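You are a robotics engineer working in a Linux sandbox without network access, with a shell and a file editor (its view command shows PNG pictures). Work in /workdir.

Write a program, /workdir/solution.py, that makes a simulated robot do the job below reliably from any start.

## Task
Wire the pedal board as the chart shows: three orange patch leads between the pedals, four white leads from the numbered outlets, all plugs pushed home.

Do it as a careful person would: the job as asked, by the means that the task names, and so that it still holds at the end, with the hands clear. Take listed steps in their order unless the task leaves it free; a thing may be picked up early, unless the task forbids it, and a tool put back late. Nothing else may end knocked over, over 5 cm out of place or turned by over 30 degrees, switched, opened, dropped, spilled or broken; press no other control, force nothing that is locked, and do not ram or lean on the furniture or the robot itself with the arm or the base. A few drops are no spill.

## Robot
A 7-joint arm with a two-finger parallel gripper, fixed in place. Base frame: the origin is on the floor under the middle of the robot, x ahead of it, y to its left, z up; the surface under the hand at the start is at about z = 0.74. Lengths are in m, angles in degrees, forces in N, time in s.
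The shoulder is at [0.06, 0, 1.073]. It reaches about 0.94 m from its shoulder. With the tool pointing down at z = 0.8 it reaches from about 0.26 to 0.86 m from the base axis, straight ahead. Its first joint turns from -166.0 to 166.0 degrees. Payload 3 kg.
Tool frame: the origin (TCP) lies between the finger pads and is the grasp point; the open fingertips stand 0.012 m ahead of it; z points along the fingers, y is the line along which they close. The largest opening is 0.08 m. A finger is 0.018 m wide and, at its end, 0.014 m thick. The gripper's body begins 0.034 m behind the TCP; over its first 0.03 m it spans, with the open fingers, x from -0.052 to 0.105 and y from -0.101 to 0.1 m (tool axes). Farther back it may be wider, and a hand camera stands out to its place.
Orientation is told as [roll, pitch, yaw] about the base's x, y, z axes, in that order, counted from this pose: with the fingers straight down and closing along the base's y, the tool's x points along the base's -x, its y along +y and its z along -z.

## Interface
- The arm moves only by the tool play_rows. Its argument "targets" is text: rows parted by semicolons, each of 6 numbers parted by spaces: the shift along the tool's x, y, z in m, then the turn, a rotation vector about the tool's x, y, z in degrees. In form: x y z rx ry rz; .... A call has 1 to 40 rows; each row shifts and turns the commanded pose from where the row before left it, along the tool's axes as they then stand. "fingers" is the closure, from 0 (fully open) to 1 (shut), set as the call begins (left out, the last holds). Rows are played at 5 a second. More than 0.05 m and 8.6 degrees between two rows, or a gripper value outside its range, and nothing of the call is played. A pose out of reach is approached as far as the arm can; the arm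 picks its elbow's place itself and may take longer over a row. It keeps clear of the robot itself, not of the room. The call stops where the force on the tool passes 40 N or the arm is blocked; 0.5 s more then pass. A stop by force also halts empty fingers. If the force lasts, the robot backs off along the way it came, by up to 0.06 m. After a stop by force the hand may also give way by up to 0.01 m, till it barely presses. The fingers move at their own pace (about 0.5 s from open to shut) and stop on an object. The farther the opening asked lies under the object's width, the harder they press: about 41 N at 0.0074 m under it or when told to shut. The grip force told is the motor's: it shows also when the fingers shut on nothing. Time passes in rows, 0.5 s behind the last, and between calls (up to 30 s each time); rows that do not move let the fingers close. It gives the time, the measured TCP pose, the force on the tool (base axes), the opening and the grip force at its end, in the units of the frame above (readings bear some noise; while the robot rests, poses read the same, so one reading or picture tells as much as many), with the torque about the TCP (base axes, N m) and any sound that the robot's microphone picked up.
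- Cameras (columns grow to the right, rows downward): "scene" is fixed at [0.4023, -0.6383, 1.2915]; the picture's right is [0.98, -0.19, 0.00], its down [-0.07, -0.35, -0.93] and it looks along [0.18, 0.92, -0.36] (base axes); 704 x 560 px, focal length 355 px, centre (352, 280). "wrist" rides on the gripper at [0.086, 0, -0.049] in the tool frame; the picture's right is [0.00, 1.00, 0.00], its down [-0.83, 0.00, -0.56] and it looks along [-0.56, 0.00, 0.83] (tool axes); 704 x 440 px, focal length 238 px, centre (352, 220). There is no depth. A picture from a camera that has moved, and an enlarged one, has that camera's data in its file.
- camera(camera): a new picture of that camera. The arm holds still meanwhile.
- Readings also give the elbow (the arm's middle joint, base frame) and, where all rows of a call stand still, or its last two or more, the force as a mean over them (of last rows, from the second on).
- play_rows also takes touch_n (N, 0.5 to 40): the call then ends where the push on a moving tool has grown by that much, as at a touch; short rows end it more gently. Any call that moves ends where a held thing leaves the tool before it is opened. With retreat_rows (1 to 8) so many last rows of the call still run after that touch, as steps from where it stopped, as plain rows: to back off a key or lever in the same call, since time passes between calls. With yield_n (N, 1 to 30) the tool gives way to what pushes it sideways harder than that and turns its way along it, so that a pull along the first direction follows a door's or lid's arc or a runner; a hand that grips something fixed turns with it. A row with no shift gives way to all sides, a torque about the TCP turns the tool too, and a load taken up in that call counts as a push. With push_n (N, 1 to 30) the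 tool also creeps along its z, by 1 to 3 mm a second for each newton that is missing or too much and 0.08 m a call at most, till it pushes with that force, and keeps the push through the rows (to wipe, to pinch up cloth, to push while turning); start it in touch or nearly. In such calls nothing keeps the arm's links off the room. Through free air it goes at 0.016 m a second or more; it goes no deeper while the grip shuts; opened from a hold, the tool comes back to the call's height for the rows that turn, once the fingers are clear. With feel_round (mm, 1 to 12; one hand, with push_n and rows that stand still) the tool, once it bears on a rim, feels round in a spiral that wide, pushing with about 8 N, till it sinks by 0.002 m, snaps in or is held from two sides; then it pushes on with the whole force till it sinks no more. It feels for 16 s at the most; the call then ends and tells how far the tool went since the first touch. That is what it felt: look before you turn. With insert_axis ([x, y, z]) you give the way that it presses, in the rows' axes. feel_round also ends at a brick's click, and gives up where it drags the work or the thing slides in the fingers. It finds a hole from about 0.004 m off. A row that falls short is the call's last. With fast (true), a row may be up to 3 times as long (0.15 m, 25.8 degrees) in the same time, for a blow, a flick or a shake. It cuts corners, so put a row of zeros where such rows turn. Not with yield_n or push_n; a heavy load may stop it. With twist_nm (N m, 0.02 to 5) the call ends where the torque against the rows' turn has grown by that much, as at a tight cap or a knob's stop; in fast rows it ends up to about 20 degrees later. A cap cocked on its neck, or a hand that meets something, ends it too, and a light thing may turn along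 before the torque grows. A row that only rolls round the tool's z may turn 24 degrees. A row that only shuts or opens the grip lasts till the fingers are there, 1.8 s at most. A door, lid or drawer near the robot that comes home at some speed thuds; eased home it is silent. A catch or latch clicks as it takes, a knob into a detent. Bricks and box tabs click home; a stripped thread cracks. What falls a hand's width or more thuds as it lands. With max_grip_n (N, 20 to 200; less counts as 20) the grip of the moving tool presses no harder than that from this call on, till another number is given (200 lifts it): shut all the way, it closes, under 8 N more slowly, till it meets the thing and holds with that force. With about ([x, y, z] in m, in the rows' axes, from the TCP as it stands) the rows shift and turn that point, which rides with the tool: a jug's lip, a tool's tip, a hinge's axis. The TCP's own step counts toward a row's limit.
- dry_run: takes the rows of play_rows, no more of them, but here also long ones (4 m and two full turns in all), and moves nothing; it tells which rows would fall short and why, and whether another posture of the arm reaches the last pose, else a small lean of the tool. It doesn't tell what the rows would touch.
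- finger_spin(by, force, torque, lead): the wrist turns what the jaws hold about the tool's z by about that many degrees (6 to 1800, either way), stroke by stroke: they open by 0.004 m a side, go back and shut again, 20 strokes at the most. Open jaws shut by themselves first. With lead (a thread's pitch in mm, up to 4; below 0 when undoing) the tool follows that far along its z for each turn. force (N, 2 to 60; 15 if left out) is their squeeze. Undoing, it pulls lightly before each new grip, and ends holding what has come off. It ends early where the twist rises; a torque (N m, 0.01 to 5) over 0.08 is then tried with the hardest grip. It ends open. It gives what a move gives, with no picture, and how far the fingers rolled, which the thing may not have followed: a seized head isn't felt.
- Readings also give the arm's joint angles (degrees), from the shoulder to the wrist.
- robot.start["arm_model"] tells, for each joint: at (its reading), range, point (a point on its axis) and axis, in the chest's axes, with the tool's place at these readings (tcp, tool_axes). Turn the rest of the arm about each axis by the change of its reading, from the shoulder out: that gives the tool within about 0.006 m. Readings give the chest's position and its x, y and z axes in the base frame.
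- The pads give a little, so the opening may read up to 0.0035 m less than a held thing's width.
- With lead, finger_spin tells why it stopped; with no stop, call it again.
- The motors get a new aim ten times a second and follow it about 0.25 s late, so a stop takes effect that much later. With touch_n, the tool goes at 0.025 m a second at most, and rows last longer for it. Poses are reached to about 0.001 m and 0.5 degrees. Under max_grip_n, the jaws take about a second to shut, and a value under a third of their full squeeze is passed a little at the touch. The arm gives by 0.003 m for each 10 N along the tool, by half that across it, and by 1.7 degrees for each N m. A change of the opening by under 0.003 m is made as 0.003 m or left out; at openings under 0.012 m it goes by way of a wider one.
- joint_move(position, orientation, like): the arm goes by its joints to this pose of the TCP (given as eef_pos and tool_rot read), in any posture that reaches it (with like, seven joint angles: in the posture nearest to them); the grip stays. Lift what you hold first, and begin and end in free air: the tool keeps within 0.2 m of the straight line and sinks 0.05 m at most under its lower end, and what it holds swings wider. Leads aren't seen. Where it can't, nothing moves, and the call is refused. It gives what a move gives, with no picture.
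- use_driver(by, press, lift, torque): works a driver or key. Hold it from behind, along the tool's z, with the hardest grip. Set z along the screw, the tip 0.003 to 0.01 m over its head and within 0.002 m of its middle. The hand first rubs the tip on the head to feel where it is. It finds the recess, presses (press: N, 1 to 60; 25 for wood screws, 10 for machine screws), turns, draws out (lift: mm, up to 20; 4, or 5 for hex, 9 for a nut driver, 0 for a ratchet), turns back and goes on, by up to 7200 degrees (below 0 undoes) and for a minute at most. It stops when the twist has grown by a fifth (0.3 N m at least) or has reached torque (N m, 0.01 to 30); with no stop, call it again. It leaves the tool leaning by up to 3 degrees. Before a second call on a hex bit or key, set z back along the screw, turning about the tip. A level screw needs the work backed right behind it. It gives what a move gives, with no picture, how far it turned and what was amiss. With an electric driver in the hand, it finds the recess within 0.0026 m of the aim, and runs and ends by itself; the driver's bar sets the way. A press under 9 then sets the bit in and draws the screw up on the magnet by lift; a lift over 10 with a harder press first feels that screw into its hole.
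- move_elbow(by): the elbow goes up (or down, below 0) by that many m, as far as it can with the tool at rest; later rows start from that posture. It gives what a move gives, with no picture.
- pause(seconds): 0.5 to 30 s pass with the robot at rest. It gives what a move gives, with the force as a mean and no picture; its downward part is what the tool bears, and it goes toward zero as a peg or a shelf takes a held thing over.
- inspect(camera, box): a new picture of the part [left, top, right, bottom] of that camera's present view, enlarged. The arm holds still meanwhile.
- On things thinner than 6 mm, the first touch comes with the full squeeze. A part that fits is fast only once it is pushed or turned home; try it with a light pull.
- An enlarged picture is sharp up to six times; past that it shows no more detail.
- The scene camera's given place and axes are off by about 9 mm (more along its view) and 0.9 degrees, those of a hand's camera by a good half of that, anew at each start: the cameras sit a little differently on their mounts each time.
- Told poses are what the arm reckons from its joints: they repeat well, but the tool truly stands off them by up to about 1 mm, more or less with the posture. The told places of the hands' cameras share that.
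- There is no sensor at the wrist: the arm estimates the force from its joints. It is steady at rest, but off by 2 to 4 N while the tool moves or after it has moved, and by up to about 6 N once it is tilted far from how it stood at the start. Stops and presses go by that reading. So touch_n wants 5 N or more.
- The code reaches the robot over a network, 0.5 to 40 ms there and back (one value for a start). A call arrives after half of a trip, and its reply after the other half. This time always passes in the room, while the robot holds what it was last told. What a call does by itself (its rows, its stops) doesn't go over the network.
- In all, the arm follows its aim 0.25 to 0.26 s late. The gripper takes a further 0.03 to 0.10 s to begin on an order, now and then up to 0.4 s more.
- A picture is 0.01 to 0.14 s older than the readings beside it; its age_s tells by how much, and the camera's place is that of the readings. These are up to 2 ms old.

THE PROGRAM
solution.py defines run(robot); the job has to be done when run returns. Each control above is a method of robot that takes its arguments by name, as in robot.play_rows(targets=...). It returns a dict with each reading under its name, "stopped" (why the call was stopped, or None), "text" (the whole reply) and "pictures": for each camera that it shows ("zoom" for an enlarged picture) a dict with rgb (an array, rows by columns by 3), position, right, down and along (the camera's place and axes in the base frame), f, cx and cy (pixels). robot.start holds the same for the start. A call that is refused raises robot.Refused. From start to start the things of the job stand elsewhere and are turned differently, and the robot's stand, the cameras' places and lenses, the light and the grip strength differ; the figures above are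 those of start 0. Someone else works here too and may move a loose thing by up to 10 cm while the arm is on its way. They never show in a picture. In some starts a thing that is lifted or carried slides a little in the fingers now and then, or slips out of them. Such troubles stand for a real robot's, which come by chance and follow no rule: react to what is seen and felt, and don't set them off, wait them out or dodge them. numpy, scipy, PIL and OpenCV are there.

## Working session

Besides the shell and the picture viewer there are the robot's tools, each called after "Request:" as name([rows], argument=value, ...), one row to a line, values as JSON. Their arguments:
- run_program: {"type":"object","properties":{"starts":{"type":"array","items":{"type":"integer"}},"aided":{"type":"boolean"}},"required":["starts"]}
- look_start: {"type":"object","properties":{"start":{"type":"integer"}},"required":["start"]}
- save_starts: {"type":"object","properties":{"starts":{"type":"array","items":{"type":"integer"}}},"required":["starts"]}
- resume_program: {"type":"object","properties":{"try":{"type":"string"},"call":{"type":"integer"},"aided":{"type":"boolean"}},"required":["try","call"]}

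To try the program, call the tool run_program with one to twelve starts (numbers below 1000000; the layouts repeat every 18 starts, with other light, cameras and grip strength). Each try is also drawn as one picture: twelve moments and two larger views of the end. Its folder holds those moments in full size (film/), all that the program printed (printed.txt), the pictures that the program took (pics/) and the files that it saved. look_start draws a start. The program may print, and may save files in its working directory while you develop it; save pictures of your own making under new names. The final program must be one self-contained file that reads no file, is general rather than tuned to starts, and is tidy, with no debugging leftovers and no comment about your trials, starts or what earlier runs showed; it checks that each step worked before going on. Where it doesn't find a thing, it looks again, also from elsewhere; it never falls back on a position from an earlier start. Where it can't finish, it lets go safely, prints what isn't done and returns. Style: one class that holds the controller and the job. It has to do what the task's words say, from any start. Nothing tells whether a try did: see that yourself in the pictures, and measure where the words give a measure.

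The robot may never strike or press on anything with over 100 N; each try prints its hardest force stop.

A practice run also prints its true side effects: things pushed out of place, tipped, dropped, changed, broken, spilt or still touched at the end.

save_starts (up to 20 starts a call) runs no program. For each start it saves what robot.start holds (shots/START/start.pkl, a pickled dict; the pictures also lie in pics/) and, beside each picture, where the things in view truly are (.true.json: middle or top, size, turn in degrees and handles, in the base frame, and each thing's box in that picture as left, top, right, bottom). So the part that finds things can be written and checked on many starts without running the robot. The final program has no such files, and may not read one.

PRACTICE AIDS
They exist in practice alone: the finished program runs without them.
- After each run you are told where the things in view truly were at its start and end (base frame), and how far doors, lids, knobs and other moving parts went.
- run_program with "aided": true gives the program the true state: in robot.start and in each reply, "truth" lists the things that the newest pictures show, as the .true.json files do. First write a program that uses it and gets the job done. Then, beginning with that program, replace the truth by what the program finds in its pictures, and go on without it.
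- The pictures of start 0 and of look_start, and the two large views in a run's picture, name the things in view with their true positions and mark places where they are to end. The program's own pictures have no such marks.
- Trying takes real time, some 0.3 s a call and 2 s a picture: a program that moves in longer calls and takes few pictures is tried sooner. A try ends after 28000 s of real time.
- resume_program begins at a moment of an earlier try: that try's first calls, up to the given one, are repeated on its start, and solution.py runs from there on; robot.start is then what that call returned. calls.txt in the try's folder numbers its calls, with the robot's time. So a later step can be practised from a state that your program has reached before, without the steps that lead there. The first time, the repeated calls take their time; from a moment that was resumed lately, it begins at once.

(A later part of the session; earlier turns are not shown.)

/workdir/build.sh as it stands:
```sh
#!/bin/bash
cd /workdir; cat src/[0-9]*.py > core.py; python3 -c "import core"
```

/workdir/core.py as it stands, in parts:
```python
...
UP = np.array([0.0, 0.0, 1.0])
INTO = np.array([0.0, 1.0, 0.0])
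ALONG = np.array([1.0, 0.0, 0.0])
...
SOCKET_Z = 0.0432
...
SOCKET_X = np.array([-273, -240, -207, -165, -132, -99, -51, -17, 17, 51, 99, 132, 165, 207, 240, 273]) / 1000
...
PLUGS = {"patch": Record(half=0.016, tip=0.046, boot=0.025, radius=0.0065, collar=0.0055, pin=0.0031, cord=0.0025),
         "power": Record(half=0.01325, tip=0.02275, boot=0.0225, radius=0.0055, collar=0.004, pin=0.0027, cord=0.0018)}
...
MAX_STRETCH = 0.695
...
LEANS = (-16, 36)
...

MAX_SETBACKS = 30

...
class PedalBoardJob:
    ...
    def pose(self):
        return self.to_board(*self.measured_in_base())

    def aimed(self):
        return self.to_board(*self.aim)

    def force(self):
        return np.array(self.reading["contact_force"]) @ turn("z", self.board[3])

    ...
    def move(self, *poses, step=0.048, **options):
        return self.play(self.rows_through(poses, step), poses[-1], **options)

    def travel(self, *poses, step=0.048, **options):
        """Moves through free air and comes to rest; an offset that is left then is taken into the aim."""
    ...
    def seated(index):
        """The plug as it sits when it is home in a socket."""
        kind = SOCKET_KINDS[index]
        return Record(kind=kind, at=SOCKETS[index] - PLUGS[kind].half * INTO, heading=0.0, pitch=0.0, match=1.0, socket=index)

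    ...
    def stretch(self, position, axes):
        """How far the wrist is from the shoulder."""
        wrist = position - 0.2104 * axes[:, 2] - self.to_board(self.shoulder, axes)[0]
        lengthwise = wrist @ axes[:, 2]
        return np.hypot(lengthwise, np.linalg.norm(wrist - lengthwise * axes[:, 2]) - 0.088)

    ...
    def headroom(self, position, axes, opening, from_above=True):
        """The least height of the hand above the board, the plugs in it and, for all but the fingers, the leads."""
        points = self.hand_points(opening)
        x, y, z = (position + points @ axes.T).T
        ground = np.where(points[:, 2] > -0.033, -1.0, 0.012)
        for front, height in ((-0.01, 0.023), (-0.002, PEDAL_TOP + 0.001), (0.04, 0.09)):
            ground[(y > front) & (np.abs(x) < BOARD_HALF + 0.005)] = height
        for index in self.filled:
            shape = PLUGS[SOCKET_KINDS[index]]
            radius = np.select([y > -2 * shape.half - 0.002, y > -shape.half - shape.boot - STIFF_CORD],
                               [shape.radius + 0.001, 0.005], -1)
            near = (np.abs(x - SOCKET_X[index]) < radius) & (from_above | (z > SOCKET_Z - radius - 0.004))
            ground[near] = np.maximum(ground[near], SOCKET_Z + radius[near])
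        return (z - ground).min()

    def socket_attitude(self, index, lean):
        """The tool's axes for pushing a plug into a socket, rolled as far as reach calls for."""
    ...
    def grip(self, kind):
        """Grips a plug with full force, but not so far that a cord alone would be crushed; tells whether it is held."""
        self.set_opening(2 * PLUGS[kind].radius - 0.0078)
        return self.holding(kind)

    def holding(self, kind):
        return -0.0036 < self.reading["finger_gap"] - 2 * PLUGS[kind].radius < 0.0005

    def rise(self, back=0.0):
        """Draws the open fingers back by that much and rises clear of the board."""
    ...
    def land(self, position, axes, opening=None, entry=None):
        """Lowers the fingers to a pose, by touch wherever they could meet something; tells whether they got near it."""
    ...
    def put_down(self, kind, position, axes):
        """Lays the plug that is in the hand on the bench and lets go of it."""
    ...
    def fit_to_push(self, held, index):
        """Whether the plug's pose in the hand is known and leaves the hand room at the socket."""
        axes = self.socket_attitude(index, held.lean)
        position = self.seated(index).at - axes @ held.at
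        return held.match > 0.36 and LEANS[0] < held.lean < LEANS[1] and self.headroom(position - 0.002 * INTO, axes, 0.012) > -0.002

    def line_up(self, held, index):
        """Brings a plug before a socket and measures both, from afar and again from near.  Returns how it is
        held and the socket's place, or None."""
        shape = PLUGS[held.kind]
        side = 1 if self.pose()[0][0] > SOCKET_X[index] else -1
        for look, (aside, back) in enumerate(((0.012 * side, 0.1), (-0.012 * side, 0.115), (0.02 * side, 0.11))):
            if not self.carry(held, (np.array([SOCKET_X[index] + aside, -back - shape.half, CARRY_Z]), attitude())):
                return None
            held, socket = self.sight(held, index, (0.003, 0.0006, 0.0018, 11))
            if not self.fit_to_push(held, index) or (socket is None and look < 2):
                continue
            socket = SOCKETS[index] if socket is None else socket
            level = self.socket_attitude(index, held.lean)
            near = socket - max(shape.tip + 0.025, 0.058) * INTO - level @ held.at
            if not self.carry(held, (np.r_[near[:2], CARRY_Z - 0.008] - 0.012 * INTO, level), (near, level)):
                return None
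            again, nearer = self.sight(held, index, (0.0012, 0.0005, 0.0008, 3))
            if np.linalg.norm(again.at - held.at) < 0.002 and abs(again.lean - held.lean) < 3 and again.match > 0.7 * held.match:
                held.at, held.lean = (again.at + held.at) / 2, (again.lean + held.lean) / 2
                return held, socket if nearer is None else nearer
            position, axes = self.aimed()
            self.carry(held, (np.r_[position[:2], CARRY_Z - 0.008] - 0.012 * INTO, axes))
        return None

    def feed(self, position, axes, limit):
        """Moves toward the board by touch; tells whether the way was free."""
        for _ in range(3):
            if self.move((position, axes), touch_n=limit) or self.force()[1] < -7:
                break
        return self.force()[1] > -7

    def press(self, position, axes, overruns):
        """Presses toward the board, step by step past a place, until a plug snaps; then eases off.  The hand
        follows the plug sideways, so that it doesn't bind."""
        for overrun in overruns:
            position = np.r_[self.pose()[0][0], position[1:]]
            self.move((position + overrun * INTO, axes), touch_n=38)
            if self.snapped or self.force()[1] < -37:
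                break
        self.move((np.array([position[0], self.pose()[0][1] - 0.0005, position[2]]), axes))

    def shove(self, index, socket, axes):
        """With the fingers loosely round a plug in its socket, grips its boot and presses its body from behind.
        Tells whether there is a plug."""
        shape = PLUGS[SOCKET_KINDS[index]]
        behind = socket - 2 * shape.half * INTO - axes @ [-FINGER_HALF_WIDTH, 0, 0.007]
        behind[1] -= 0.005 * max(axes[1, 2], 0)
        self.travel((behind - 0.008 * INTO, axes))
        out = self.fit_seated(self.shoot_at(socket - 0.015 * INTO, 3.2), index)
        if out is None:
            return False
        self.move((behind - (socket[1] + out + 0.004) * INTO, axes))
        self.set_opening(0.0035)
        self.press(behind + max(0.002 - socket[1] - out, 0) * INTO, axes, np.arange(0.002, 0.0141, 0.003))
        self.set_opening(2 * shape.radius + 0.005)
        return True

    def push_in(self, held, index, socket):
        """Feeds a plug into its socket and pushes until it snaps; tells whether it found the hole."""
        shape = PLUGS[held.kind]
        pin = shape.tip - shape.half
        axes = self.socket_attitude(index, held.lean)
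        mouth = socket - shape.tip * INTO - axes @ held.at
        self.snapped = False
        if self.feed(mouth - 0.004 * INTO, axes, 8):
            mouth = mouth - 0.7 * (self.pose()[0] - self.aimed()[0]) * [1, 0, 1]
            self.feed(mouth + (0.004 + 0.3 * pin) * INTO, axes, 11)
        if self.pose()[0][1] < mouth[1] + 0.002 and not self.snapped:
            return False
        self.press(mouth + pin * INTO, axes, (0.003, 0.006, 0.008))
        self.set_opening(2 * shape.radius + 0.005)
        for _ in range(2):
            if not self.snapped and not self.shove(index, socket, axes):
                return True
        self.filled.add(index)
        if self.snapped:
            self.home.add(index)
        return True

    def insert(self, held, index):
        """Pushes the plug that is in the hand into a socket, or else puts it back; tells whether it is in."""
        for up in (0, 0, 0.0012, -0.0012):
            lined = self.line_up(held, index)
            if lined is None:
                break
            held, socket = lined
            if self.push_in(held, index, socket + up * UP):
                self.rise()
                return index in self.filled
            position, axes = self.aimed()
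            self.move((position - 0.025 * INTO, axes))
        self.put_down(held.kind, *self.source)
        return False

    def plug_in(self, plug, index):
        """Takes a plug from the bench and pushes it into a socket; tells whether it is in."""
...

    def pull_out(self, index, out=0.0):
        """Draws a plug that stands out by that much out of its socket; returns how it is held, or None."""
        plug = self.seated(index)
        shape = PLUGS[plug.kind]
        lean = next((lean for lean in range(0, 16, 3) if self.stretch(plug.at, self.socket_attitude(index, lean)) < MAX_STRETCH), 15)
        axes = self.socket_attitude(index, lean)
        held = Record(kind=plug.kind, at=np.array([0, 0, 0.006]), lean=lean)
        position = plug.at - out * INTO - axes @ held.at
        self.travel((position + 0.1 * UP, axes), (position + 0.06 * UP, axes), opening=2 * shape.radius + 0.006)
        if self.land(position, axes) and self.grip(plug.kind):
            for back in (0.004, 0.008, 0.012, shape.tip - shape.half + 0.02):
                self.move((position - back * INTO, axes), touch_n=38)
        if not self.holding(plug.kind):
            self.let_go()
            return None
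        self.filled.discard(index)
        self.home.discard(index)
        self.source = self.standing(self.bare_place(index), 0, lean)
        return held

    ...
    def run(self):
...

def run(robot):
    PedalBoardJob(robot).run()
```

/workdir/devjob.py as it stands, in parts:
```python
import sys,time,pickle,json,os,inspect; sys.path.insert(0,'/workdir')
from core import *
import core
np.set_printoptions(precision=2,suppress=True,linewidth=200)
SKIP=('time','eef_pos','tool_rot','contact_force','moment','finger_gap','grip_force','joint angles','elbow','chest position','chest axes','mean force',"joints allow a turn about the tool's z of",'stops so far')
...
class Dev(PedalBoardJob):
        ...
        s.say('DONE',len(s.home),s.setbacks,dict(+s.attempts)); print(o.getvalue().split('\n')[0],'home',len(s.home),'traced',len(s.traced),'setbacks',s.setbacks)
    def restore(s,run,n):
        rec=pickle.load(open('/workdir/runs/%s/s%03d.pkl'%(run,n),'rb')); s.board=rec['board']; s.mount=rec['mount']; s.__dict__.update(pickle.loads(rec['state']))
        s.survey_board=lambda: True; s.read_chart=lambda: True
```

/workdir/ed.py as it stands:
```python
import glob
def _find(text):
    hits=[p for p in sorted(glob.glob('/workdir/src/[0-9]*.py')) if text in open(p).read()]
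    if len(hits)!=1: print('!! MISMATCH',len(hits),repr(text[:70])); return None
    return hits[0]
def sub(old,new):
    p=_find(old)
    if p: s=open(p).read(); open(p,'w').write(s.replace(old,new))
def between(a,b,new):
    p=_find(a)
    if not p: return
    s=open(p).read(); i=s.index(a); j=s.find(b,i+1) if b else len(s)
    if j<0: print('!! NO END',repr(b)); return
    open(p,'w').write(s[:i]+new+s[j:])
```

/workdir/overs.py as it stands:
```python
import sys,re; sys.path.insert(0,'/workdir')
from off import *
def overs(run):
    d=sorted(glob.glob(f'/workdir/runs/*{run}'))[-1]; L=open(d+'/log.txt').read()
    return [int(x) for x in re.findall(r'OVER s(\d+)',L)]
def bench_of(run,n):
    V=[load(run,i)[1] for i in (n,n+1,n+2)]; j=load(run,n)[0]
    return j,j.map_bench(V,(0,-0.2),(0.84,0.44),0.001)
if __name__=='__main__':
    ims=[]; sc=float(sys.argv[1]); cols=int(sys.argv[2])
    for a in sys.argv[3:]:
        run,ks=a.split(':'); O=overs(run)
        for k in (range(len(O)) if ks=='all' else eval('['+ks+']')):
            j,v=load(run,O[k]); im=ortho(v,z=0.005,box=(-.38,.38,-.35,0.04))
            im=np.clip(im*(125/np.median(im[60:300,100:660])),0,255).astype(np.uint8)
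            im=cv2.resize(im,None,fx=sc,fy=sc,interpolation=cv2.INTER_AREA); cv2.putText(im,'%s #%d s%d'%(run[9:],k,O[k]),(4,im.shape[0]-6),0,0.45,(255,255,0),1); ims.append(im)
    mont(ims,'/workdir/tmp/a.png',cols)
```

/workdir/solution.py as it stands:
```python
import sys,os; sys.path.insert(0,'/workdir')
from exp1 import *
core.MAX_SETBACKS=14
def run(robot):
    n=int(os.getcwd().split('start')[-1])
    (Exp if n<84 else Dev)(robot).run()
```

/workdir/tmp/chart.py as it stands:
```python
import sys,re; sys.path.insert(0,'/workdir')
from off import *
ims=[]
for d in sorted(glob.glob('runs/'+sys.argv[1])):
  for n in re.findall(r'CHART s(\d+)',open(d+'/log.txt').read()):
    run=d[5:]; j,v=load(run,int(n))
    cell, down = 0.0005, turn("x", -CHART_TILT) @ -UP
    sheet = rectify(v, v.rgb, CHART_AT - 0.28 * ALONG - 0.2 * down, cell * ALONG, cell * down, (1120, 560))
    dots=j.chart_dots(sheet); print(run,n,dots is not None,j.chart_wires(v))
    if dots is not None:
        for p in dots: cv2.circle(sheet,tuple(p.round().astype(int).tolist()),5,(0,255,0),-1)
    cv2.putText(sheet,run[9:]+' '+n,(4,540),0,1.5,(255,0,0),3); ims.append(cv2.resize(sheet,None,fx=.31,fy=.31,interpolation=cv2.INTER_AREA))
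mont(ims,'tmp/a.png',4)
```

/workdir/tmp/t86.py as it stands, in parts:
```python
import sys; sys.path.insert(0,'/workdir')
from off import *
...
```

View /workdir/tmp/a.png

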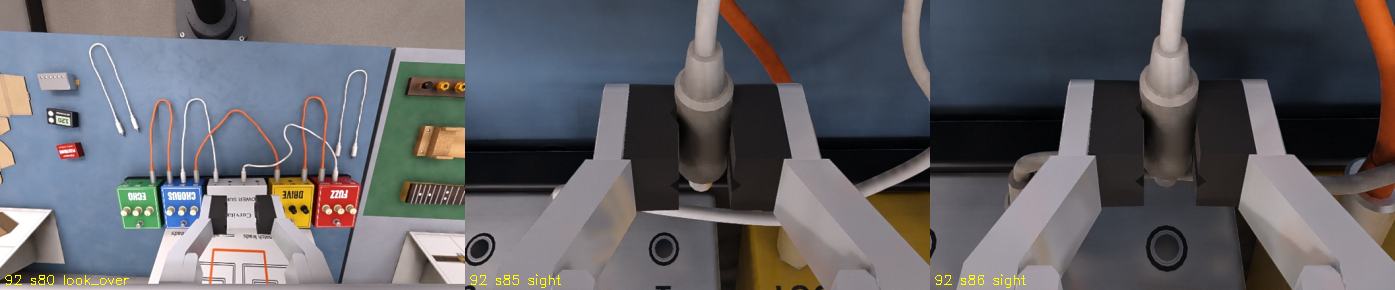

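```bash
cd /workdir && cat > tmp/e.py <<'EOF'
from ed import *
sub('''                               [shape.radius + 0.001, 0.005], -1)
            near = (np.abs(x - SOCKET_X[index]) < radius) & (from_above | (z > SOCKET_Z - radius - 0.004))
            ground[near] = np.maximum(ground[near], SOCKET_Z + radius[near])
''','''                               [shape.radius + 0.001, 0.005], 0)
            crest = np.sqrt(np.maximum(radius ** 2 - (x - SOCKET_X[index]) ** 2, 0))
            near = (crest > 0) & (from_above | (z > SOCKET_Z - radius - 0.004))
            ground[near] = np.maximum(ground[near], SOCKET_Z + crest[near])
''')
between('        position = self.seated(index).at - axes @ held.at\n        return held.match','    def line_up(','''        position = self.seated(index).at - axes @ (held.at * [1, 0, 1]) - 0.002 * INTO
        room = self.headroom(position, axes, 2 * PLUGS[held.kind].radius) + 0.002 * (1 + min(self.attempts["push", index], 3))
        return held.match > 0.36 and LEANS[0] < held.lean < LEANS[1] and room > 0

''')
between('    def press(self, position, axes, overruns):','    def shove(','''    def press(self, position, axes, overruns):
        """Presses toward the board, step by step past a place, until a plug snaps; then eases off.  The arm sags
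        under the load and would make the plug bind, so the aim is steered against that and then wiggled."""
        steer, wiggle = (self.aimed()[0] - position) * [1, 0, 1] + 0.001 * UP, []
        for overrun in overruns:
            aim = position + overrun * INTO + np.clip(steer, -0.0035, 0.0035)
            self.move((aim, axes), *[(aim + 0.0017 * way, axes) for way in wiggle], touch_n=38)
            if self.snapped or self.force()[1] < -35:
                break
            steer += (position - self.pose()[0] + 0.00012 * self.force()) * [0.8, 0, 0.8]
            wiggle = [UP, ALONG, -UP, -ALONG, UP, 0, 0]
        self.move((np.array([position[0], self.pose()[0][1] - 0.0005, position[2]]), axes))

''')
sub('''            mouth = mouth - 0.7 * (self.pose()[0] - self.aimed()[0]) * [1, 0, 1]
            self.feed(mouth + (0.004 + 0.3 * pin) * INTO, axes, 11)
''','''            lag = (self.aimed()[0] - self.pose()[0]) * [0.7, 0, 0.7]
            self.feed(mouth + lag + (0.004 + 0.3 * pin) * INTO, axes, 11)
''')
sub('''        self.put_down(held.kind, *self.source)
        return False

    def plug_in''','''        self.attempts["push", index] += self.holding(held.kind)
        self.put_down(held.kind, *self.source)
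        return False

    def plug_in''')
between('    def pull_out(self, index, out=0.0):','        if not self.holding(plug.kind):','''    def straddle(self, position, axes, opening):
        """Lowers the open fingers round a plug in its socket; tells whether they got there.  If a cord lies across
        the plug, they come down farther back and push it ahead."""
        for back in (0, 0.02, 0.035):
            start = position - back * INTO
            self.travel((start + 0.1 * UP, axes), (start + 0.06 * UP, axes), opening=opening)
            if self.land(start, axes):
                self.feed(position, axes, 12)
                return self.pose()[0][1] > position[1] - 0.015
            self.rise()
        return False

    def pull_out(self, index, out=0.0):
        """Draws a plug that stands out by that much out of its socket; returns how it is held, or None."""
        plug = self.seated(index)
        shape = PLUGS[plug.kind]
        lean = next((lean for lean in range(0, 16, 3) if self.stretch(plug.at, self.socket_attitude(index, lean)) < MAX_STRETCH), 15)
        axes = self.socket_attitude(index, lean)
        held = Record(kind=plug.kind, at=np.array([0, 0, 0.006]), lean=lean)
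        middle = plug.at - out * INTO
        if self.straddle(middle - axes @ held.at, axes, 2 * shape.radius + 0.006) and self.grip(plug.kind):
            position = self.pose()[0]
            held.at[0] = (middle - position) @ axes[:, 0]
            for back in (0.004, 0.008, 0.012, shape.tip - shape.half + 0.02):
                self.move((position - back * INTO, axes), touch_n=38)
''')
EOF
PYTHONPATH=. python3 tmp/e.py && ./build.sh && python3 tmp/t86.py | head -5
cat > mkdev.sh <<'EOF'
#!/bin/bash
# self-contained program with logging
cd /workdir; ./build.sh
python3 - <<'PY'
c=open('core.py').read(); c=c[:c.index('\ndef run(robot):')].replace('MAX_SETBACKS = 30','MAX_SETBACKS = 16')
d=open('devjob.py').read().replace("; sys.path.insert(0,'/workdir')",'').replace('from core import *\nimport core\n','')
d=d[:d.index('    def restore(')]
open('solution.py','w').write(c+'\n'+d+'\n\ndef run(robot):\n    Dev(robot).run()\n')
PY
python3 -c "import solution"
EOF
chmod +x mkdev.sh; ./mkdev.sh; tail -12 solution.py
```

```text
sight [2, 3, 4, 5, 6, 7, 8, 9, 10, 11, 12, 13, 14]
(-1.5, 1.7, 10.1) 22.2 True headroom -2.996706828770068 stretch 0.6894977016750683 [ 0.   8.  22.2]
(-1.5, 0, 10.1) 22.2 True headroom 0.9121762410378362 stretch 0.6904311720535428 [ 0.   8.  22.2]
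(-1.5, 1.7, 10.1) 15 True headroom -1.6059022973663253 stretch 0.7042053496619904 [ 0.  8. 15.]
(-1.5, 1.7, 6) 22 True headroom -5.900271325750044 stretch 0.6920577844496378 [ 0.  8. 22.]
        r=super().chart_wires(view); s.say('CHART s%d'%(s.nshot-1),r); return r
    def check_seats(s,idx):
        s.say('SEATS s%d'%s.nshot,sorted(idx)); r=super().check_seats(idx); s.say('CHECKED',r); return r
    def run(s):
        import io,contextlib
        o=io.StringIO()
        with contextlib.redirect_stdout(o): super().run()
        s.say('DONE',len(s.home),s.setbacks,dict(+s.attempts)); print(o.getvalue().split('\n')[0],'home',len(s.home),'traced',len(s.traced),'setbacks',s.setbacks)


def run(robot):
    Dev(robot).run()
```

Request:
run_program(starts=[93,94,95,96,97,98,99,100,101,102,103,104])

```text
start 93: the program ran to its end; ended at 507 s after 382 calls; force stops 0; side effects: none; picture: runs/019_start93/film.png
truly, at the start (base frame, m): power lead middle [0.085, 0.568, 0.742]; power plug middle [0.131, 0.673, 0.745], turned 146.0 degrees; power plug middle [0.165, 0.649, 0.745], turned 146.0 degrees; patch lead middle [0.173, 0.522, 0.743]; patch plug middle [0.251, 0.618, 0.746], turned 131.0 degrees; patch plug middle [0.279, 0.586, 0.746], turned 131.0 degrees; power lead middle [0.227, 0.457, 0.742]; power plug middle [0.29, 0.553, 0.745], turned 136.0 degrees; power plug middle [0.32, 0.523, 0.745], turned 136.0 degrees; patch lead middle [0.294, 0.348, 0.745]; patch plug middle [0.324, 0.466, 0.746], turned 157.0 degrees; patch plug middle [0.357, 0.455, 0.747], turned 155.0 degrees; power lead middle [0.34, 0.355, 0.742]; power plug middle [0.424, 0.435, 0.745], turned 124.0 degrees; power plug middle [0.443, 0.398, 0.745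], turned 125.0 degrees; patch lead middle [0.37, 0.223, 0.743]
truly, at the end (base frame, m): power lead middle [0.286, 0.5, 0.765]; power plug middle [0.333, 0.608, 0.784], turned 134.0 degrees; power plug middle [0.39, 0.551, 0.784], turned 134.0 degrees; patch lead middle [0.218, 0.566, 0.764]; patch plug middle [0.286, 0.667, 0.784], turned 134.0 degrees; patch plug middle [0.315, 0.638, 0.784], turned 134.0 degrees; power lead middle [0.267, 0.539, 0.769]; power plug middle [0.258, 0.686, 0.784], turned 135.0 degrees; power plug middle [0.413, 0.527, 0.784], turned 133.0 degrees; patch lead middle [0.352, 0.444, 0.765]; patch plug middle [0.361, 0.59, 0.784], turned 135.0 degrees; patch plug middle [0.498, 0.447, 0.784], turned 134.0 degrees; power lead middle [0.408, 0.375, 0.762]; power plug middle [0.461, 0.478, 0.784], turned 134.0 degrees; power plug middle [0.516, 0.419, 0.784], turned 134.0 degrees; patch lead middle [0.473, 0.304, 0.764]
All plugs are home. home 14 traced 7 setbacks 0

start 94: the program ran to its end; ended at 590 s after 419 calls; force stops 0; side effects: none; picture: runs/019_start94/film.png
truly, at the start (base frame, m): power lead middle [0.087, 0.551, 0.742]; power plug middle [0.136, 0.654, 0.745], turned 144.0 degrees; power plug middle [0.17, 0.629, 0.745], turned 144.0 degrees; patch lead middle [0.128, 0.453, 0.743]; patch plug middle [0.189, 0.56, 0.746], turned 141.0 degrees; patch plug middle [0.221, 0.534, 0.746], turned 141.0 degrees; power lead middle [0.163, 0.376, 0.742]; power plug middle [0.221, 0.475, 0.745], turned 139.0 degrees; power plug middle [0.252, 0.447, 0.745], turned 139.0 degrees; patch lead middle [0.262, 0.361, 0.744]; patch plug middle [0.324, 0.468, 0.746], turned 141.0 degrees; patch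 plug middle [0.356, 0.441, 0.746], turned 142.0 degrees; power lead middle [0.229, 0.292, 0.743]; power plug middle [0.32, 0.358, 0.746], turned 115.0 degrees; power plug middle [0.339, 0.324, 0.745], turned 117.0 degrees; patch lead middle [0.355, 0.249, 0.743]
truly, at the end (base frame, m): power lead middle [0.215, 0.54, 0.765]; power plug middle [0.209, 0.686, 0.784], turned 134.0 degrees; power plug middle [0.36, 0.524, 0.784], turned 131.0 degrees; patch lead middle [0.165, 0.57, 0.764]; patch plug middle [0.236, 0.667, 0.784], turned 133.0 degrees; patch plug middle [0.265, 0.637, 0.784], turned 133.0 degrees; power lead middle [0.222, 0.523, 0.774]; power plug middle [0.282, 0.608, 0.784], turned 133.0 degrees; power plug middle [0.337, 0.547, 0.784], turned 134.0 degrees; patch lead middle [0.298, 0.442, 0.765]; patch plug middle [0.309, 0.587, 0.784], turned 134.0 degrees; patch plug middle [0.445, 0.444, 0.784], turned 132.0 degrees; power lead middle [0.389, 0.364, 0.763]; power plug middle [0.384, 0.499, 0.784], turned 134.0 degrees; power plug middle [0.536, 0.336, 0.784], turned 132.0 degrees; patch lead middle [0.417, 0.299, 0.764]
All plugs are home. home 14 traced 7 setbacks 1

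start 95: the program ran to its end; ended at 798 s after 471 calls; force stops 0; side effects: none; picture: runs/019_start95/film.png
truly, at the start (base frame, m): power lead middle [0.106, 0.61, 0.742]; power plug middle [0.192, 0.685, 0.745], turned 120.0 degrees; power plug middle [0.214, 0.649, 0.745], turned 120.0 degrees; patch lead middle [0.201, 0.569, 0.743]; patch plug middle [0.28, 0.664, 0.746], turned 130.0 degrees; patch plug middle [0.307, 0.632, 0.746], turned 130.0 degrees; power lead middle [0.298, 0.534, 0.742]; power plug middle [0.36, 0.63, 0.745], turned 136.0 degrees; power plug middle [0.39, 0.601, 0.745], turned 136.0 degrees; patch lead middle [0.313, 0.447, 0.743]; patch plug middle [0.386, 0.547, 0.746], turned 134.0 degrees; patch plug middle [0.415, 0.517, 0.746], turned 134.0 degrees; power lead middle [0.538, 0.33, 0.744]; power plug middle [0.545, 0.441, 0.745], turned 161.0 degrees; power plug middle [0.589, 0.435, 0.745], turned 164.0 degrees; patch lead middle [0.345, 0.328, 0.743]
truly, at the end (base frame, m): power lead middle [0.333, 0.602, 0.772]; power plug middle [0.322, 0.75, 0.784], turned 135.0 degrees; power plug middle [0.479, 0.593, 0.784], turned 134.0 degrees; patch lead middle [0.282, 0.633, 0.764]; patch plug middle [0.351, 0.733, 0.784], turned 135.0 degrees; patch plug middle [0.381, 0.703, 0.784], turned 135.0 degrees; power lead middle [0.351, 0.568, 0.762]; power plug middle [0.398, 0.674, 0.784], turned 135.0 degrees; power plug middle [0.456, 0.617, 0.784], turned 135.0 degrees; patch lead middle [0.546, 0.37, 0.765]; patch plug middle [0.615, 0.47, 0.784], turned 135.0 degrees; patch plug middle [0.644, 0.44, 0.784], turned 135.0 degrees; power lead middle [0.483, 0.44, 0.759]; power plug middle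 [0.529, 0.545, 0.784], turned 135.0 degrees; power plug middle [0.586, 0.488, 0.784], turned 135.0 degrees; patch lead middle [0.427, 0.509, 0.767]
All plugs are home. home 14 traced 7 setbacks 4

start 96: the program ran to its end; ended at 933 s after 582 calls; force stops 0; side effects: none; picture: runs/019_start96/film.png
truly, at the start (base frame, m): power lead middle [0.087, 0.583, 0.742]; power plug middle [0.106, 0.695, 0.745], turned 157.0 degrees; power plug middle [0.145, 0.68, 0.745], turned 156.0 degrees; patch lead middle [0.123, 0.578, 0.746]; patch plug middle [0.204, 0.672, 0.746], turned 131.0 degrees; patch plug middle [0.229, 0.64, 0.746], turned 129.0 degrees; power lead middle [0.242, 0.526, 0.742]; power plug middle [0.277, 0.635, 0.745], turned 151.0 degrees; power plug middle [0.314, 0.615, 0.745], turned 151.0 degrees; patch lead middle [0.238, 0.454, 0.745]; patch plug middle [0.322, 0.544, 0.747], turned 131.0 degrees; patch plug middle [0.345, 0.513, 0.746], turned 127.0 degrees; power lead middle [0.302, 0.384, 0.742]; power plug middle [0.368, 0.476, 0.745], turned 134.0 degrees; power plug middle [0.397, 0.446, 0.745], turned 134.0 degrees; patch lead middle [0.396, 0.265, 0.743]
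truly, at the end (base frame, m): power lead middle [0.288, 0.588, 0.773]; power plug middle [0.413, 0.581, 0.785], turned 135.0 degrees; power plug middle [0.257, 0.74, 0.784], turned 136.0 degrees; patch lead middle [0.214, 0.624, 0.764]; patch plug middle [0.285, 0.722, 0.784], turned 135.0 degrees; patch plug middle [0.314, 0.691, 0.784], turned 135.0 degrees; power lead middle [0.292, 0.561, 0.755]; power plug middle [0.333, 0.664, 0.784], turned 135.0 degrees; power plug middle [0.39, 0.606, 0.784], turned 135.0 degrees; patch lead middle [0.354, 0.497, 0.765]; patch plug middle [0.36, 0.644, 0.784], turned 135.0 degrees; patch plug middle [0.499, 0.504, 0.784], turned 134.0 degrees; power lead middle [0.447, 0.412, 0.768]; power plug middle [0.438, 0.558, 0.784], turned 135.0 degrees; power plug middle [0.594, 0.4, 0.784], turned 134.0 degrees; patch lead middle [0.475, 0.36, 0.764]
All plugs are home. home 14 traced 7 setbacks 7

start 97: the program ran to its end; ended at 878 s after 488 calls; force stops 0; side effects: none; picture: runs/019_start97/film.png
truly, at the start (base frame, m): power lead middle [0.602, 0.278, 0.742]; power plug middle [0.712, 0.307, 0.745], turned 94.0 degrees; power plug middle [0.715, 0.266, 0.745], turned 94.0 degrees; patch lead middle [0.511, 0.258, 0.744]; patch plug middle [0.633, 0.273, 0.746], turned 87.0 degrees; patch plug middle [0.632, 0.231, 0.746], turned 87.0 degrees; power lead middle [0.627, 0.194, 0.742]; power plug middle [0.741, 0.203, 0.745], turned 84.0 degrees; power plug middle [0.737, 0.161, 0.745], turned 84.0 degrees; patch lead middle [0.542, 0.077, 0.744]; patch plug middle [0.663, 0.101, 0.746], turned 92.0 degrees; patch plug middle [0.664, 0.059, 0.746], turned 91.0 degrees; power lead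 middle [0.605, 0.038, 0.742]; power plug middle [0.716, 0.013, 0.745], turned 66.0 degrees; power plug middle [0.699, -0.026, 0.745], turned 66.0 degrees; patch lead middle [0.599, -0.11, 0.743]
truly, at the end (base frame, m): power lead middle [0.681, 0.169, 0.771]; power plug middle [0.769, 0.281, 0.784], turned 91.0 degrees; power plug middle [0.774, 0.058, 0.784], turned 90.0 degrees; patch lead middle [0.67, 0.188, 0.768]; patch plug middle [0.777, 0.248, 0.784], turned 91.0 degrees; patch plug middle [0.778, 0.206, 0.784], turned 91.0 degrees; power lead middle [0.662, 0.129, 0.763]; power plug middle [0.77, 0.173, 0.784], turned 91.0 degrees; power plug middle [0.773, 0.092, 0.784], turned 91.0 degrees; patch lead middle [0.674, 0.039, 0.765]; patch plug middle [0.78, 0.14, 0.784], turned 92.0 degrees; patch plug middle [0.784, -0.058, 0.784], turned 91.0 degrees; power lead middle [0.668, -0.053, 0.76]; power plug middle [0.775, -0.01, 0.784], turned 91.0 degrees; power plug middle [0.777, -0.091, 0.784], turned 91.0 degrees; patch lead middle [0.668, -0.144, 0.765]
All plugs are home. home 14 traced 7 setbacks 6

start 98: the program ran to its end; ended at 649 s after 435 calls; force stops 0; side effects: none; picture: runs/019_start98/film.png
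truly, at the start (base frame, m): power lead middle [0.035, 0.504, 0.742]; power plug middle [0.089, 0.605, 0.745], turned 142.0 degrees; power plug middle [0.121, 0.579, 0.745], turned 142.0 degrees; patch lead middle [0.059, 0.462, 0.745]; patch plug middle [0.155, 0.538, 0.746], turned 121.0 degrees; patch plug middle [0.174, 0.505, 0.746], turned 119.0 degrees; power lead middle [0.237, 0.415, 0.742]; power plug middle [0.275, 0.522, 0.745], turned 150.0 degrees; power plug middle [0.311, 0.502, 0.745], turned 150.0 degrees; patch lead middle [0.203, 0.333, 0.744]; patch plug middle [0.288, 0.423, 0.746], turned 130.0 degrees; patch plug middle [0.312, 0.391, 0.746], turned 127.0 degrees; power lead middle [0.3, 0.345, 0.742]; power plug middle [0.385, 0.425, 0.745], turned 115.0 degrees; power plug middle [0.403, 0.387, 0.745], turned 115.0 degrees; patch lead middle [0.382, 0.228, 0.743]
truly, at the end (base frame, m): power lead middle [0.227, 0.498, 0.763]; power plug middle [0.278, 0.605, 0.784], turned 132.0 degrees; power plug middle [0.332, 0.545, 0.784], turned 132.0 degrees; patch lead middle [0.158, 0.57, 0.765]; patch plug middle [0.233, 0.665, 0.784], turned 132.0 degrees; patch plug middle [0.261, 0.634, 0.784], turned 132.0 degrees; power lead middle [0.21, 0.538, 0.766]; power plug middle [0.204, 0.683, 0.784], turned 133.0 degrees; power plug middle [0.355, 0.52, 0.784], turned 131.0 degrees; patch lead middle [0.292, 0.437, 0.768]; patch plug middle [0.305, 0.584, 0.784], turned 132.0 degrees; patch plug middle [0.438, 0.439, 0.784], turned 132.0 degrees; power lead middle [0.386, 0.346, 0.763]; power plug middle [0.378, 0.494, 0.784], turned 133.0 degrees; power plug middle [0.528, 0.329, 0.784], turned 131.0 degrees; patch lead middle [0.406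, 0.295, 0.765]
All plugs are home. home 14 traced 7 setbacks 2

start 99: the program ran to its end; ended at 570 s after 390 calls; force stops 0; side effects: none; picture: runs/019_start99/film.png
truly, at the start (base frame, m): power lead middle [0.217, 0.674, 0.742]; power plug middle [0.303, 0.749, 0.745], turned 120.0 degrees; power plug middle [0.324, 0.713, 0.745], turned 120.0 degrees; patch lead middle [0.165, 0.572, 0.743]; patch plug middle [0.261, 0.65, 0.746], turned 119.0 degrees; patch plug middle [0.281, 0.613, 0.746], turned 119.0 degrees; power lead middle [0.342, 0.518, 0.742]; power plug middle [0.366, 0.63, 0.745], turned 158.0 degrees; power plug middle [0.402, 0.615, 0.745], turned 155.0 degrees; patch lead middle [0.362, 0.505, 0.746]; patch plug middle [0.448, 0.594, 0.747], turned 127.0 degrees; patch plug middle [0.474, 0.559, 0.746], turned 125.0 degrees; power lead middle [0.429, 0.369, 0.743]; power plug middle [0.458, 0.482, 0.745], turned 156.0 degrees; power plug middle [0.478, 0.467, 0.746], turned 165.0 degrees; patch lead middle [0.478, 0.389, 0.745]
truly, at the end (base frame, m): power lead middle [0.343, 0.623, 0.767]; power plug middle [0.331, 0.769, 0.784], turned 136.0 degrees; power plug middle [0.49, 0.613, 0.784], turned 134.0 degrees; patch lead middle [0.291, 0.652, 0.765]; patch plug middle [0.36, 0.752, 0.784], turned 135.0 degrees; patch plug middle [0.39, 0.723, 0.784], turned 135.0 degrees; power lead middle [0.357, 0.593, 0.759]; power plug middle [0.408, 0.694, 0.784], turned 135.0 degrees; power plug middle [0.466, 0.637, 0.784], turned 135.0 degrees; patch lead middle [0.43, 0.53, 0.764]; patch plug middle [0.437, 0.676, 0.784], turned 136.0 degrees; patch plug middle [0.577, 0.536, 0.784], turned 135.0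 degrees; power lead middle [0.507, 0.446, 0.763]; power plug middle [0.537, 0.564, 0.784], turned 135.0 degrees; power plug middle [0.595, 0.507, 0.784], turned 136.0 degrees; patch lead middle [0.549, 0.394, 0.766]
All plugs are home. home 14 traced 7 setbacks 0

start 100: the program ran to its end; ended at 856 s after 459 calls; force stops 0; side effects: none; picture: runs/019_start100/film.png
truly, at the start (base frame, m): power lead middle [0.26, 0.603, 0.742]; power plug middle [0.333, 0.691, 0.745], turned 129.0 degrees; power plug middle [0.36, 0.659, 0.745], turned 129.0 degrees; patch lead middle [0.271, 0.48, 0.743]; patch plug middle [0.338, 0.584, 0.746], turned 138.0 degrees; patch plug middle [0.369, 0.556, 0.746], turned 138.0 degrees; power lead middle [0.39, 0.425, 0.742]; power plug middle [0.434, 0.53, 0.745], turned 146.0 degrees; power plug middle [0.469, 0.507, 0.745], turned 146.0 degrees; patch lead middle [0.404, 0.342, 0.744]; patch plug middle [0.464, 0.449, 0.746], turned 141.0 degrees; patch plug middle [0.497, 0.424, 0.746], turned 139.0 degrees; power lead middle [0.469, 0.397, 0.742]; power plug middle [0.517, 0.501, 0.745], turned 144.0 degrees; power plug middle [0.551, 0.476, 0.745], turned 144.0 degrees; patch lead middle [0.553, 0.278, 0.743]
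truly, at the end (base frame, m): power lead middle [0.412, 0.57, 0.782]; power plug middle [0.383, 0.685, 0.784], turned 136.0 degrees; power plug middle [0.543, 0.531, 0.784], turned 136.0 degrees; patch lead middle [0.344, 0.567, 0.764]; patch plug middle [0.412, 0.668, 0.784], turned 136.0 degrees; patch plug middle [0.441, 0.638, 0.784], turned 136.0 degrees; power lead middle [0.399, 0.524, 0.764]; power plug middle [0.46, 0.61, 0.784], turned 135.0 degrees; power plug middle [0.518, 0.554, 0.784], turned 135.0 degrees; patch lead middle [0.487, 0.446, 0.767]; patch plug middle [0.49, 0.593, 0.784], turned 136.0 degrees; patch plug middle [0.633, 0.456, 0.784], turned 136.0 degrees; power lead middle [0.58, 0.363, 0.768]; power plug middle [0.569, 0.508, 0.784], turned 137.0 degrees; power plug middle [0.729, 0.353, 0.784], turned 134.0 degrees; patch lead middle [0.614, 0.309, 0.764]
All plugs are home. home 14 traced 7 setbacks 5

start 101: the program ran to its end; ended at 876 s after 515 calls; force stops 0; side effects: none; picture: runs/019_start101/film.png
truly, at the start (base frame, m): power lead middle [0.204, 0.504, 0.742]; power plug middle [0.266, 0.6, 0.745], turned 136.0 degrees; power plug middle [0.296, 0.571, 0.745], turned 136.0 degrees; patch lead middle [0.221, 0.409, 0.743]; patch plug middle [0.285, 0.515, 0.746], turned 139.0 degrees; patch plug middle [0.317, 0.488, 0.746], turned 139.0 degrees; power lead middle [0.314, 0.458, 0.743]; power plug middle [0.373, 0.554, 0.745], turned 137.0 degrees; power plug middle [0.404, 0.526, 0.745], turned 137.0 degrees; patch lead middle [0.338, 0.361, 0.743]; patch plug middle [0.432, 0.442, 0.746], turned 121.0 degrees; patch plug middle [0.453, 0.406, 0.746], turned 121.0 degrees; power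 lead middle [0.427, 0.306, 0.742]; power plug middle [0.515, 0.379, 0.745], turned 119.0 degrees; power plug middle [0.535, 0.342, 0.745], turned 119.0 degrees; patch lead middle [0.518, 0.213, 0.744]
truly, at the end (base frame, m): power lead middle [0.366, 0.473, 0.766]; power plug middle [0.35, 0.62, 0.784], turned 136.0 degrees; power plug middle [0.51, 0.465, 0.784], turned 135.0 degrees; patch lead middle [0.313, 0.505, 0.766]; patch plug middle [0.379, 0.602, 0.784], turned 135.0 degrees; patch plug middle [0.409, 0.573, 0.784], turned 136.0 degrees; power lead middle [0.384, 0.436, 0.762]; power plug middle [0.428, 0.545, 0.784], turned 136.0 degrees; power plug middle [0.486, 0.488, 0.784], turned 136.0 degrees; patch lead middle [0.451, 0.381, 0.765]; patch plug middle [0.456, 0.527, 0.784], turned 136.0 degrees; patch plug middle [0.597, 0.389, 0.784], turned 135.0 degrees; power lead middle [0.52, 0.306, 0.762]; power plug middle [0.559, 0.417, 0.784], turned 135.0 degrees; power plug middle [0.616, 0.36, 0.784], turned 137.0 degrees; patch lead middle [0.569, 0.252, 0.769]
All plugs are home. home 14 traced 7 setbacks 6

start 102: the program ran to its end; ended at 575 s after 394 calls; force stops 0; side effects: none; picture: runs/019_start102/film.png
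truly, at the start (base frame, m): power lead middle [0.172, 0.682, 0.742]; power plug middle [0.267, 0.746, 0.745], turned 113.0 degrees; power plug middle [0.283, 0.707, 0.745], turned 113.0 degrees; patch lead middle [0.188, 0.508, 0.743]; patch plug middle [0.248, 0.616, 0.746], turned 141.0 degrees; patch plug middle [0.281, 0.589, 0.746], turned 141.0 degrees; power lead middle [0.32, 0.471, 0.742]; power plug middle [0.335, 0.584, 0.745], turned 162.0 degrees; power plug middle [0.374, 0.571, 0.745], turned 161.0 degrees; patch lead middle [0.367, 0.462, 0.745]; patch plug middle [0.441, 0.563, 0.746], turned 138.0 degrees; patch plug middle [0.465, 0.531, 0.746], turned 136.0 degrees; power lead middle [0.411, 0.402, 0.742]; power plug middle [0.475, 0.497, 0.745], turned 135.0 degrees; power plug middle [0.505, 0.467, 0.745], turned 135.0 degrees; patch lead middle [0.486, 0.322, 0.743]
truly, at the end (base frame, m): power lead middle [0.339, 0.633, 0.767]; power plug middle [0.33, 0.779, 0.784], turned 135.0 degrees; power plug middle [0.485, 0.62, 0.784], turned 134.0 degrees; patch lead middle [0.288, 0.662, 0.765]; patch plug middle [0.358, 0.761, 0.784], turned 134.0 degrees; patch plug middle [0.387, 0.731, 0.784], turned 135.0 degrees; power lead middle [0.358, 0.595, 0.761]; power plug middle [0.405, 0.702, 0.784], turned 135.0 degrees; power plug middle [0.462, 0.645, 0.784], turned 134.0 degrees; patch lead middle [0.427, 0.536, 0.766]; patch plug middle [0.433, 0.683, 0.784], turned 135.0 degrees; patch plug middle [0.572, 0.543, 0.784], turned 134.0 degrees; power lead middle [0.481, 0.469, 0.762]; power plug middle [0.533, 0.571, 0.784], turned 135.0 degrees; power plug middle [0.59, 0.514, 0.784], turned 134.0 degrees; patch lead middle [0.546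, 0.399, 0.764]
All plugs are home. home 14 traced 7 setbacks 0

start 103: the program ran to its end; ended at 1089 s after 606 calls; force stops 0; side effects: none; picture: runs/019_start103/film.png
truly, at the start (base frame, m): power lead middle [0.076, 0.593, 0.742]; patch lead middle [0.109, 0.484, 0.745]; power lead middle [0.166, 0.482, 0.742]; power plug middle [0.237, 0.571, 0.745], turned 132.0 degrees; power plug middle [0.265, 0.541, 0.745], turned 130.0 degrees; patch lead middle [0.247, 0.421, 0.743]; patch plug middle [0.304, 0.53, 0.746], turned 143.0 degrees; patch plug middle [0.337, 0.504, 0.746], turned 143.0 degrees; power lead middle [0.283, 0.36, 0.742]; power plug middle [0.342, 0.458, 0.745], turned 138.0 degrees; power plug middle [0.373, 0.43, 0.745], turned 138.0 degrees; patch lead middle [0.375, 0.281, 0.743]; patch plug middle [0.421, 0.396, 0.746], turned 148.0 degrees; patch plug middle [0.457, 0.374, 0.746], turned 148.0 degrees; power lead middle [0.399, 0.195, 0.742]; power plug middle [0.452, 0.296, 0.745], turned 142.0 degrees
truly, at the end (base frame, m): power lead middle [0.225, 0.567, 0.773]; power plug middle [0.221, 0.713, 0.784], turned 133.0 degrees; power plug middle [0.371, 0.549, 0.784], turned 132.0 degrees; patch lead middle [0.176, 0.596, 0.764]; patch plug middle [0.248, 0.694, 0.784], turned 132.0 degrees; patch plug middle [0.277, 0.662, 0.784], turned 132.0 degrees; power lead middle [0.238, 0.535, 0.76]; power plug middle [0.294, 0.634, 0.784], turned 132.0 degrees; power plug middle [0.348, 0.573, 0.784], turned 132.0 degrees; patch lead middle [0.308, 0.468, 0.765]; patch plug middle [0.321, 0.613, 0.784], turned 133.0 degrees; patch plug middle [0.455, 0.468, 0.784], turned 132.0 degrees; power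 lead middle [0.4, 0.375, 0.766]; power plug middle [0.395, 0.523, 0.784], turned 133.0 degrees; power plug middle [0.544, 0.359, 0.784], turned 132.0 degrees; patch lead middle [0.423, 0.327, 0.763]
Not done: too many attempts failed. home 13 traced 6 setbacks 16

start 104: the program ran to its end; ended at 1030 s after 634 calls; force stops 0; side effects: none; picture: runs/019_start104/film.png
truly, at the start (base frame, m): power lead middle [0.076, 0.646, 0.742]; power plug middle [0.128, 0.753, 0.745], turned 150.0 degrees; power plug middle [0.153, 0.722, 0.745], turned 145.0 degrees; patch lead middle [0.145, 0.618, 0.743]; patch plug middle [0.212, 0.72, 0.746], turned 139.0 degrees; patch plug middle [0.242, 0.695, 0.746], turned 137.0 degrees; power lead middle [0.222, 0.598, 0.742]; power plug middle [0.296, 0.685, 0.745], turned 129.0 degrees; power plug middle [0.322, 0.653, 0.745], turned 129.0 degrees; patch lead middle [0.264, 0.529, 0.743]; patch plug middle [0.349, 0.618, 0.746], turned 127.0 degrees; patch plug middle [0.375, 0.584, 0.746], turned 127.0 degrees; power lead middle [0.29, 0.45, 0.742]; power plug middle [0.372, 0.53, 0.745], turned 123.0 degrees; power plug middle [0.395, 0.495, 0.745], turned 123.0 degrees; patch lead middle [0.361, 0.38, 0.743]
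truly, at the end (base frame, m): power lead middle [0.268, 0.634, 0.762]; power plug middle [0.306, 0.749, 0.784], turned 134.0 degrees; power plug middle [0.386, 0.666, 0.784], turned 133.0 degrees; patch lead middle [0.189, 0.711, 0.765]; patch plug middle [0.259, 0.808, 0.784], turned 134.0 degrees; patch plug middle [0.288, 0.777, 0.784], turned 134.0 degrees; power lead middle [0.223, 0.694, 0.764]; power plug middle [0.232, 0.827, 0.784], turned 135.0 degrees; power plug middle [0.362, 0.691, 0.784], turned 133.0 degrees; patch lead middle [0.326, 0.583, 0.764]; patch plug middle [0.335, 0.73, 0.784], turned 134.0 degrees; patch plug middle [0.471, 0.587, 0.784], turned 133.0 degrees; power lead middle [0.382, 0.513, 0.76]; power plug middle [0.433, 0.617, 0.784], turned 134.0 degrees; power plug middle [0.489, 0.558, 0.784], turned 134.0 degrees; patch lead middle [0.428, 0.478, 0.769]
All plugs are home. home 14 traced 7 setbacks 10
```

```bash
cd /workdir; python3 tmp/brief.py '019_*'; grep -h CHART runs/019_*/log.txt | cut -d' ' -f3- | sort | uniq -c; grep CHART runs/019_start104/log.txt; python3 tmp/chart.py '019_start10[34]' >/dev/null; cp tmp/a.png tmp/b.png; python3 overs.py 0.46 4 $(for s in 93 94 95 96 97 98 99 100 101 102 103 104; do echo 019_start$s:-1; done)
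```

```text
100 #0:13 #1:12 #2:11 #3:8 #4:6 #5:4 #6:7 #7:1 #8:2 #9:3(6)etX #10tug3(7)HHH #11:3(5) #12tug14(7) #13:14ctX #14:9 #15:14(4) #16tug10(5) #17:10 #18:5 SEATST DONE14
101 #0:14 #1:11 #2:9 #3:8(6)tX #4tug8(7) #5:13 #6:12eptX #7tug12(7) #8:12(4) #9:8(6) #10:6 #11:4 #12:5e #13:10 #14:3 #15:2tX #16tug2(7)T #17:2(4)h #18:7 #19:1 SEATST DONE14
102 #0:12 #1:13 #2:9 #3:11h #4:6 #5:4 #6:10e #7:5 #8:14 #9:8 #10:1 #11:7 #12:3 #13:2 SEATST DONE14
103 #0:8 #1:14 #2:9 #3:13 #4:12 #5tug11(7)LL #6tug11(9)L #7:3 #8tug2(7)T #9:5 #10:10 #11:11ptX #12:7(4)eptX #13:11(7)ptX #14:4e #15tug6(7) #16:6e #17tug7(5)L #18:2 #19tug7(7) #20:7(4) #21:1 #22tug11(11) #23tug11(13) #24lay11(14) pull9 #25:11(4) #26tug9(7) #27tug9(9) #28tug9(11) #29tug9(13) DONE13
104 #0:13 #1:12 #2:3LhSX #3:9 #4:11e #5:14e #6:2 #7:3(5)dX #8:6 #9tug3(7)T #10:4 #11tug3(9) #12:3(8)etX #13:10e #14:5 #15:7 #16tug3(11) #17:8 #20:1(5)e #21:3(4) SEATSF #23tug4(7) #24:4(4) SEATST DONE14
93 #0:3 #1:2 #2:7 #3:1 #4:12h #5:13 #6:9 #7:11 #8:5h #9:10h #10:14 #11:8 #12:6 #13:4 SEATST DONE14
94 #0:13 #1:12 #2:2 #3:3 #4:4 #5:6 #6:10 #7:5LdX #8:5 #9:7e #10:1 #11:14 #12:8e #13:11 #14:9 SEATST DONE14
95 #0:9 #1:11 #2:8etX #3:14 #4:8(6)etX #5tug8(7)L #6:8(4) #7:13 #8:12 #9:4 #10:6 #11tug10(5) #12:10(6) #13:5H #14:3 #15:2 #16:7 #17:1 SEATST DONE14
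96 #0:4 #1:3 #2:2 #3:9 #4:11 #5:13 #6:12(4)tX #7:12(6) #8:8 #9:14 #10:1 #11:10 #12tug6(7) #13:5 #14:6edX #15:6(7)edX #16tug6(9)LL #17:7 #18:6(10)tX #19tug6(11)LL #20:6(8)e SEATST DONE14
97 #0:11 #1:9 #2:8 #3:14 #4:13 #5:12eptX #6tug12(7) #7tug12(9) #8:12(4) #9:6 #10:4 #11:5(4)e #12:10 #13:1 #14:3 #15tug7(7) #16:7(5)ctX #17:7(7)edX #18:7(8) #19:2 SEATST DONE14
98 #0:2 #1:3 #2:12 #3:13(4)tX #4:13(6) #5:7 #6:1 #7tug6(5) #8:6 #9:4 #10:14 #11:8 #12:9 #13:10 #14:5h #15:11 SEATST DONE14
99 #0:6 #1:4 #2:13 #3:12 #4:11 #5:9 #6:5e #7:10 #8:14 #9:8 #10:1 #11:7 #12:3 #13:2 SEATST DONE14
     24 [(2, 3), (5, 10), (12, 13), (1, 7), (4, 6), (8, 14), (9, 11)]
CHART s6 [(2, 3), (5, 10), (12, 13), (1, 7), (4, 6), (8, 14), (9, 11)]
CHART s7 [(2, 3), (5, 10), (12, 13), (1, 7), (4, 6), (8, 14), (9, 11)]
```

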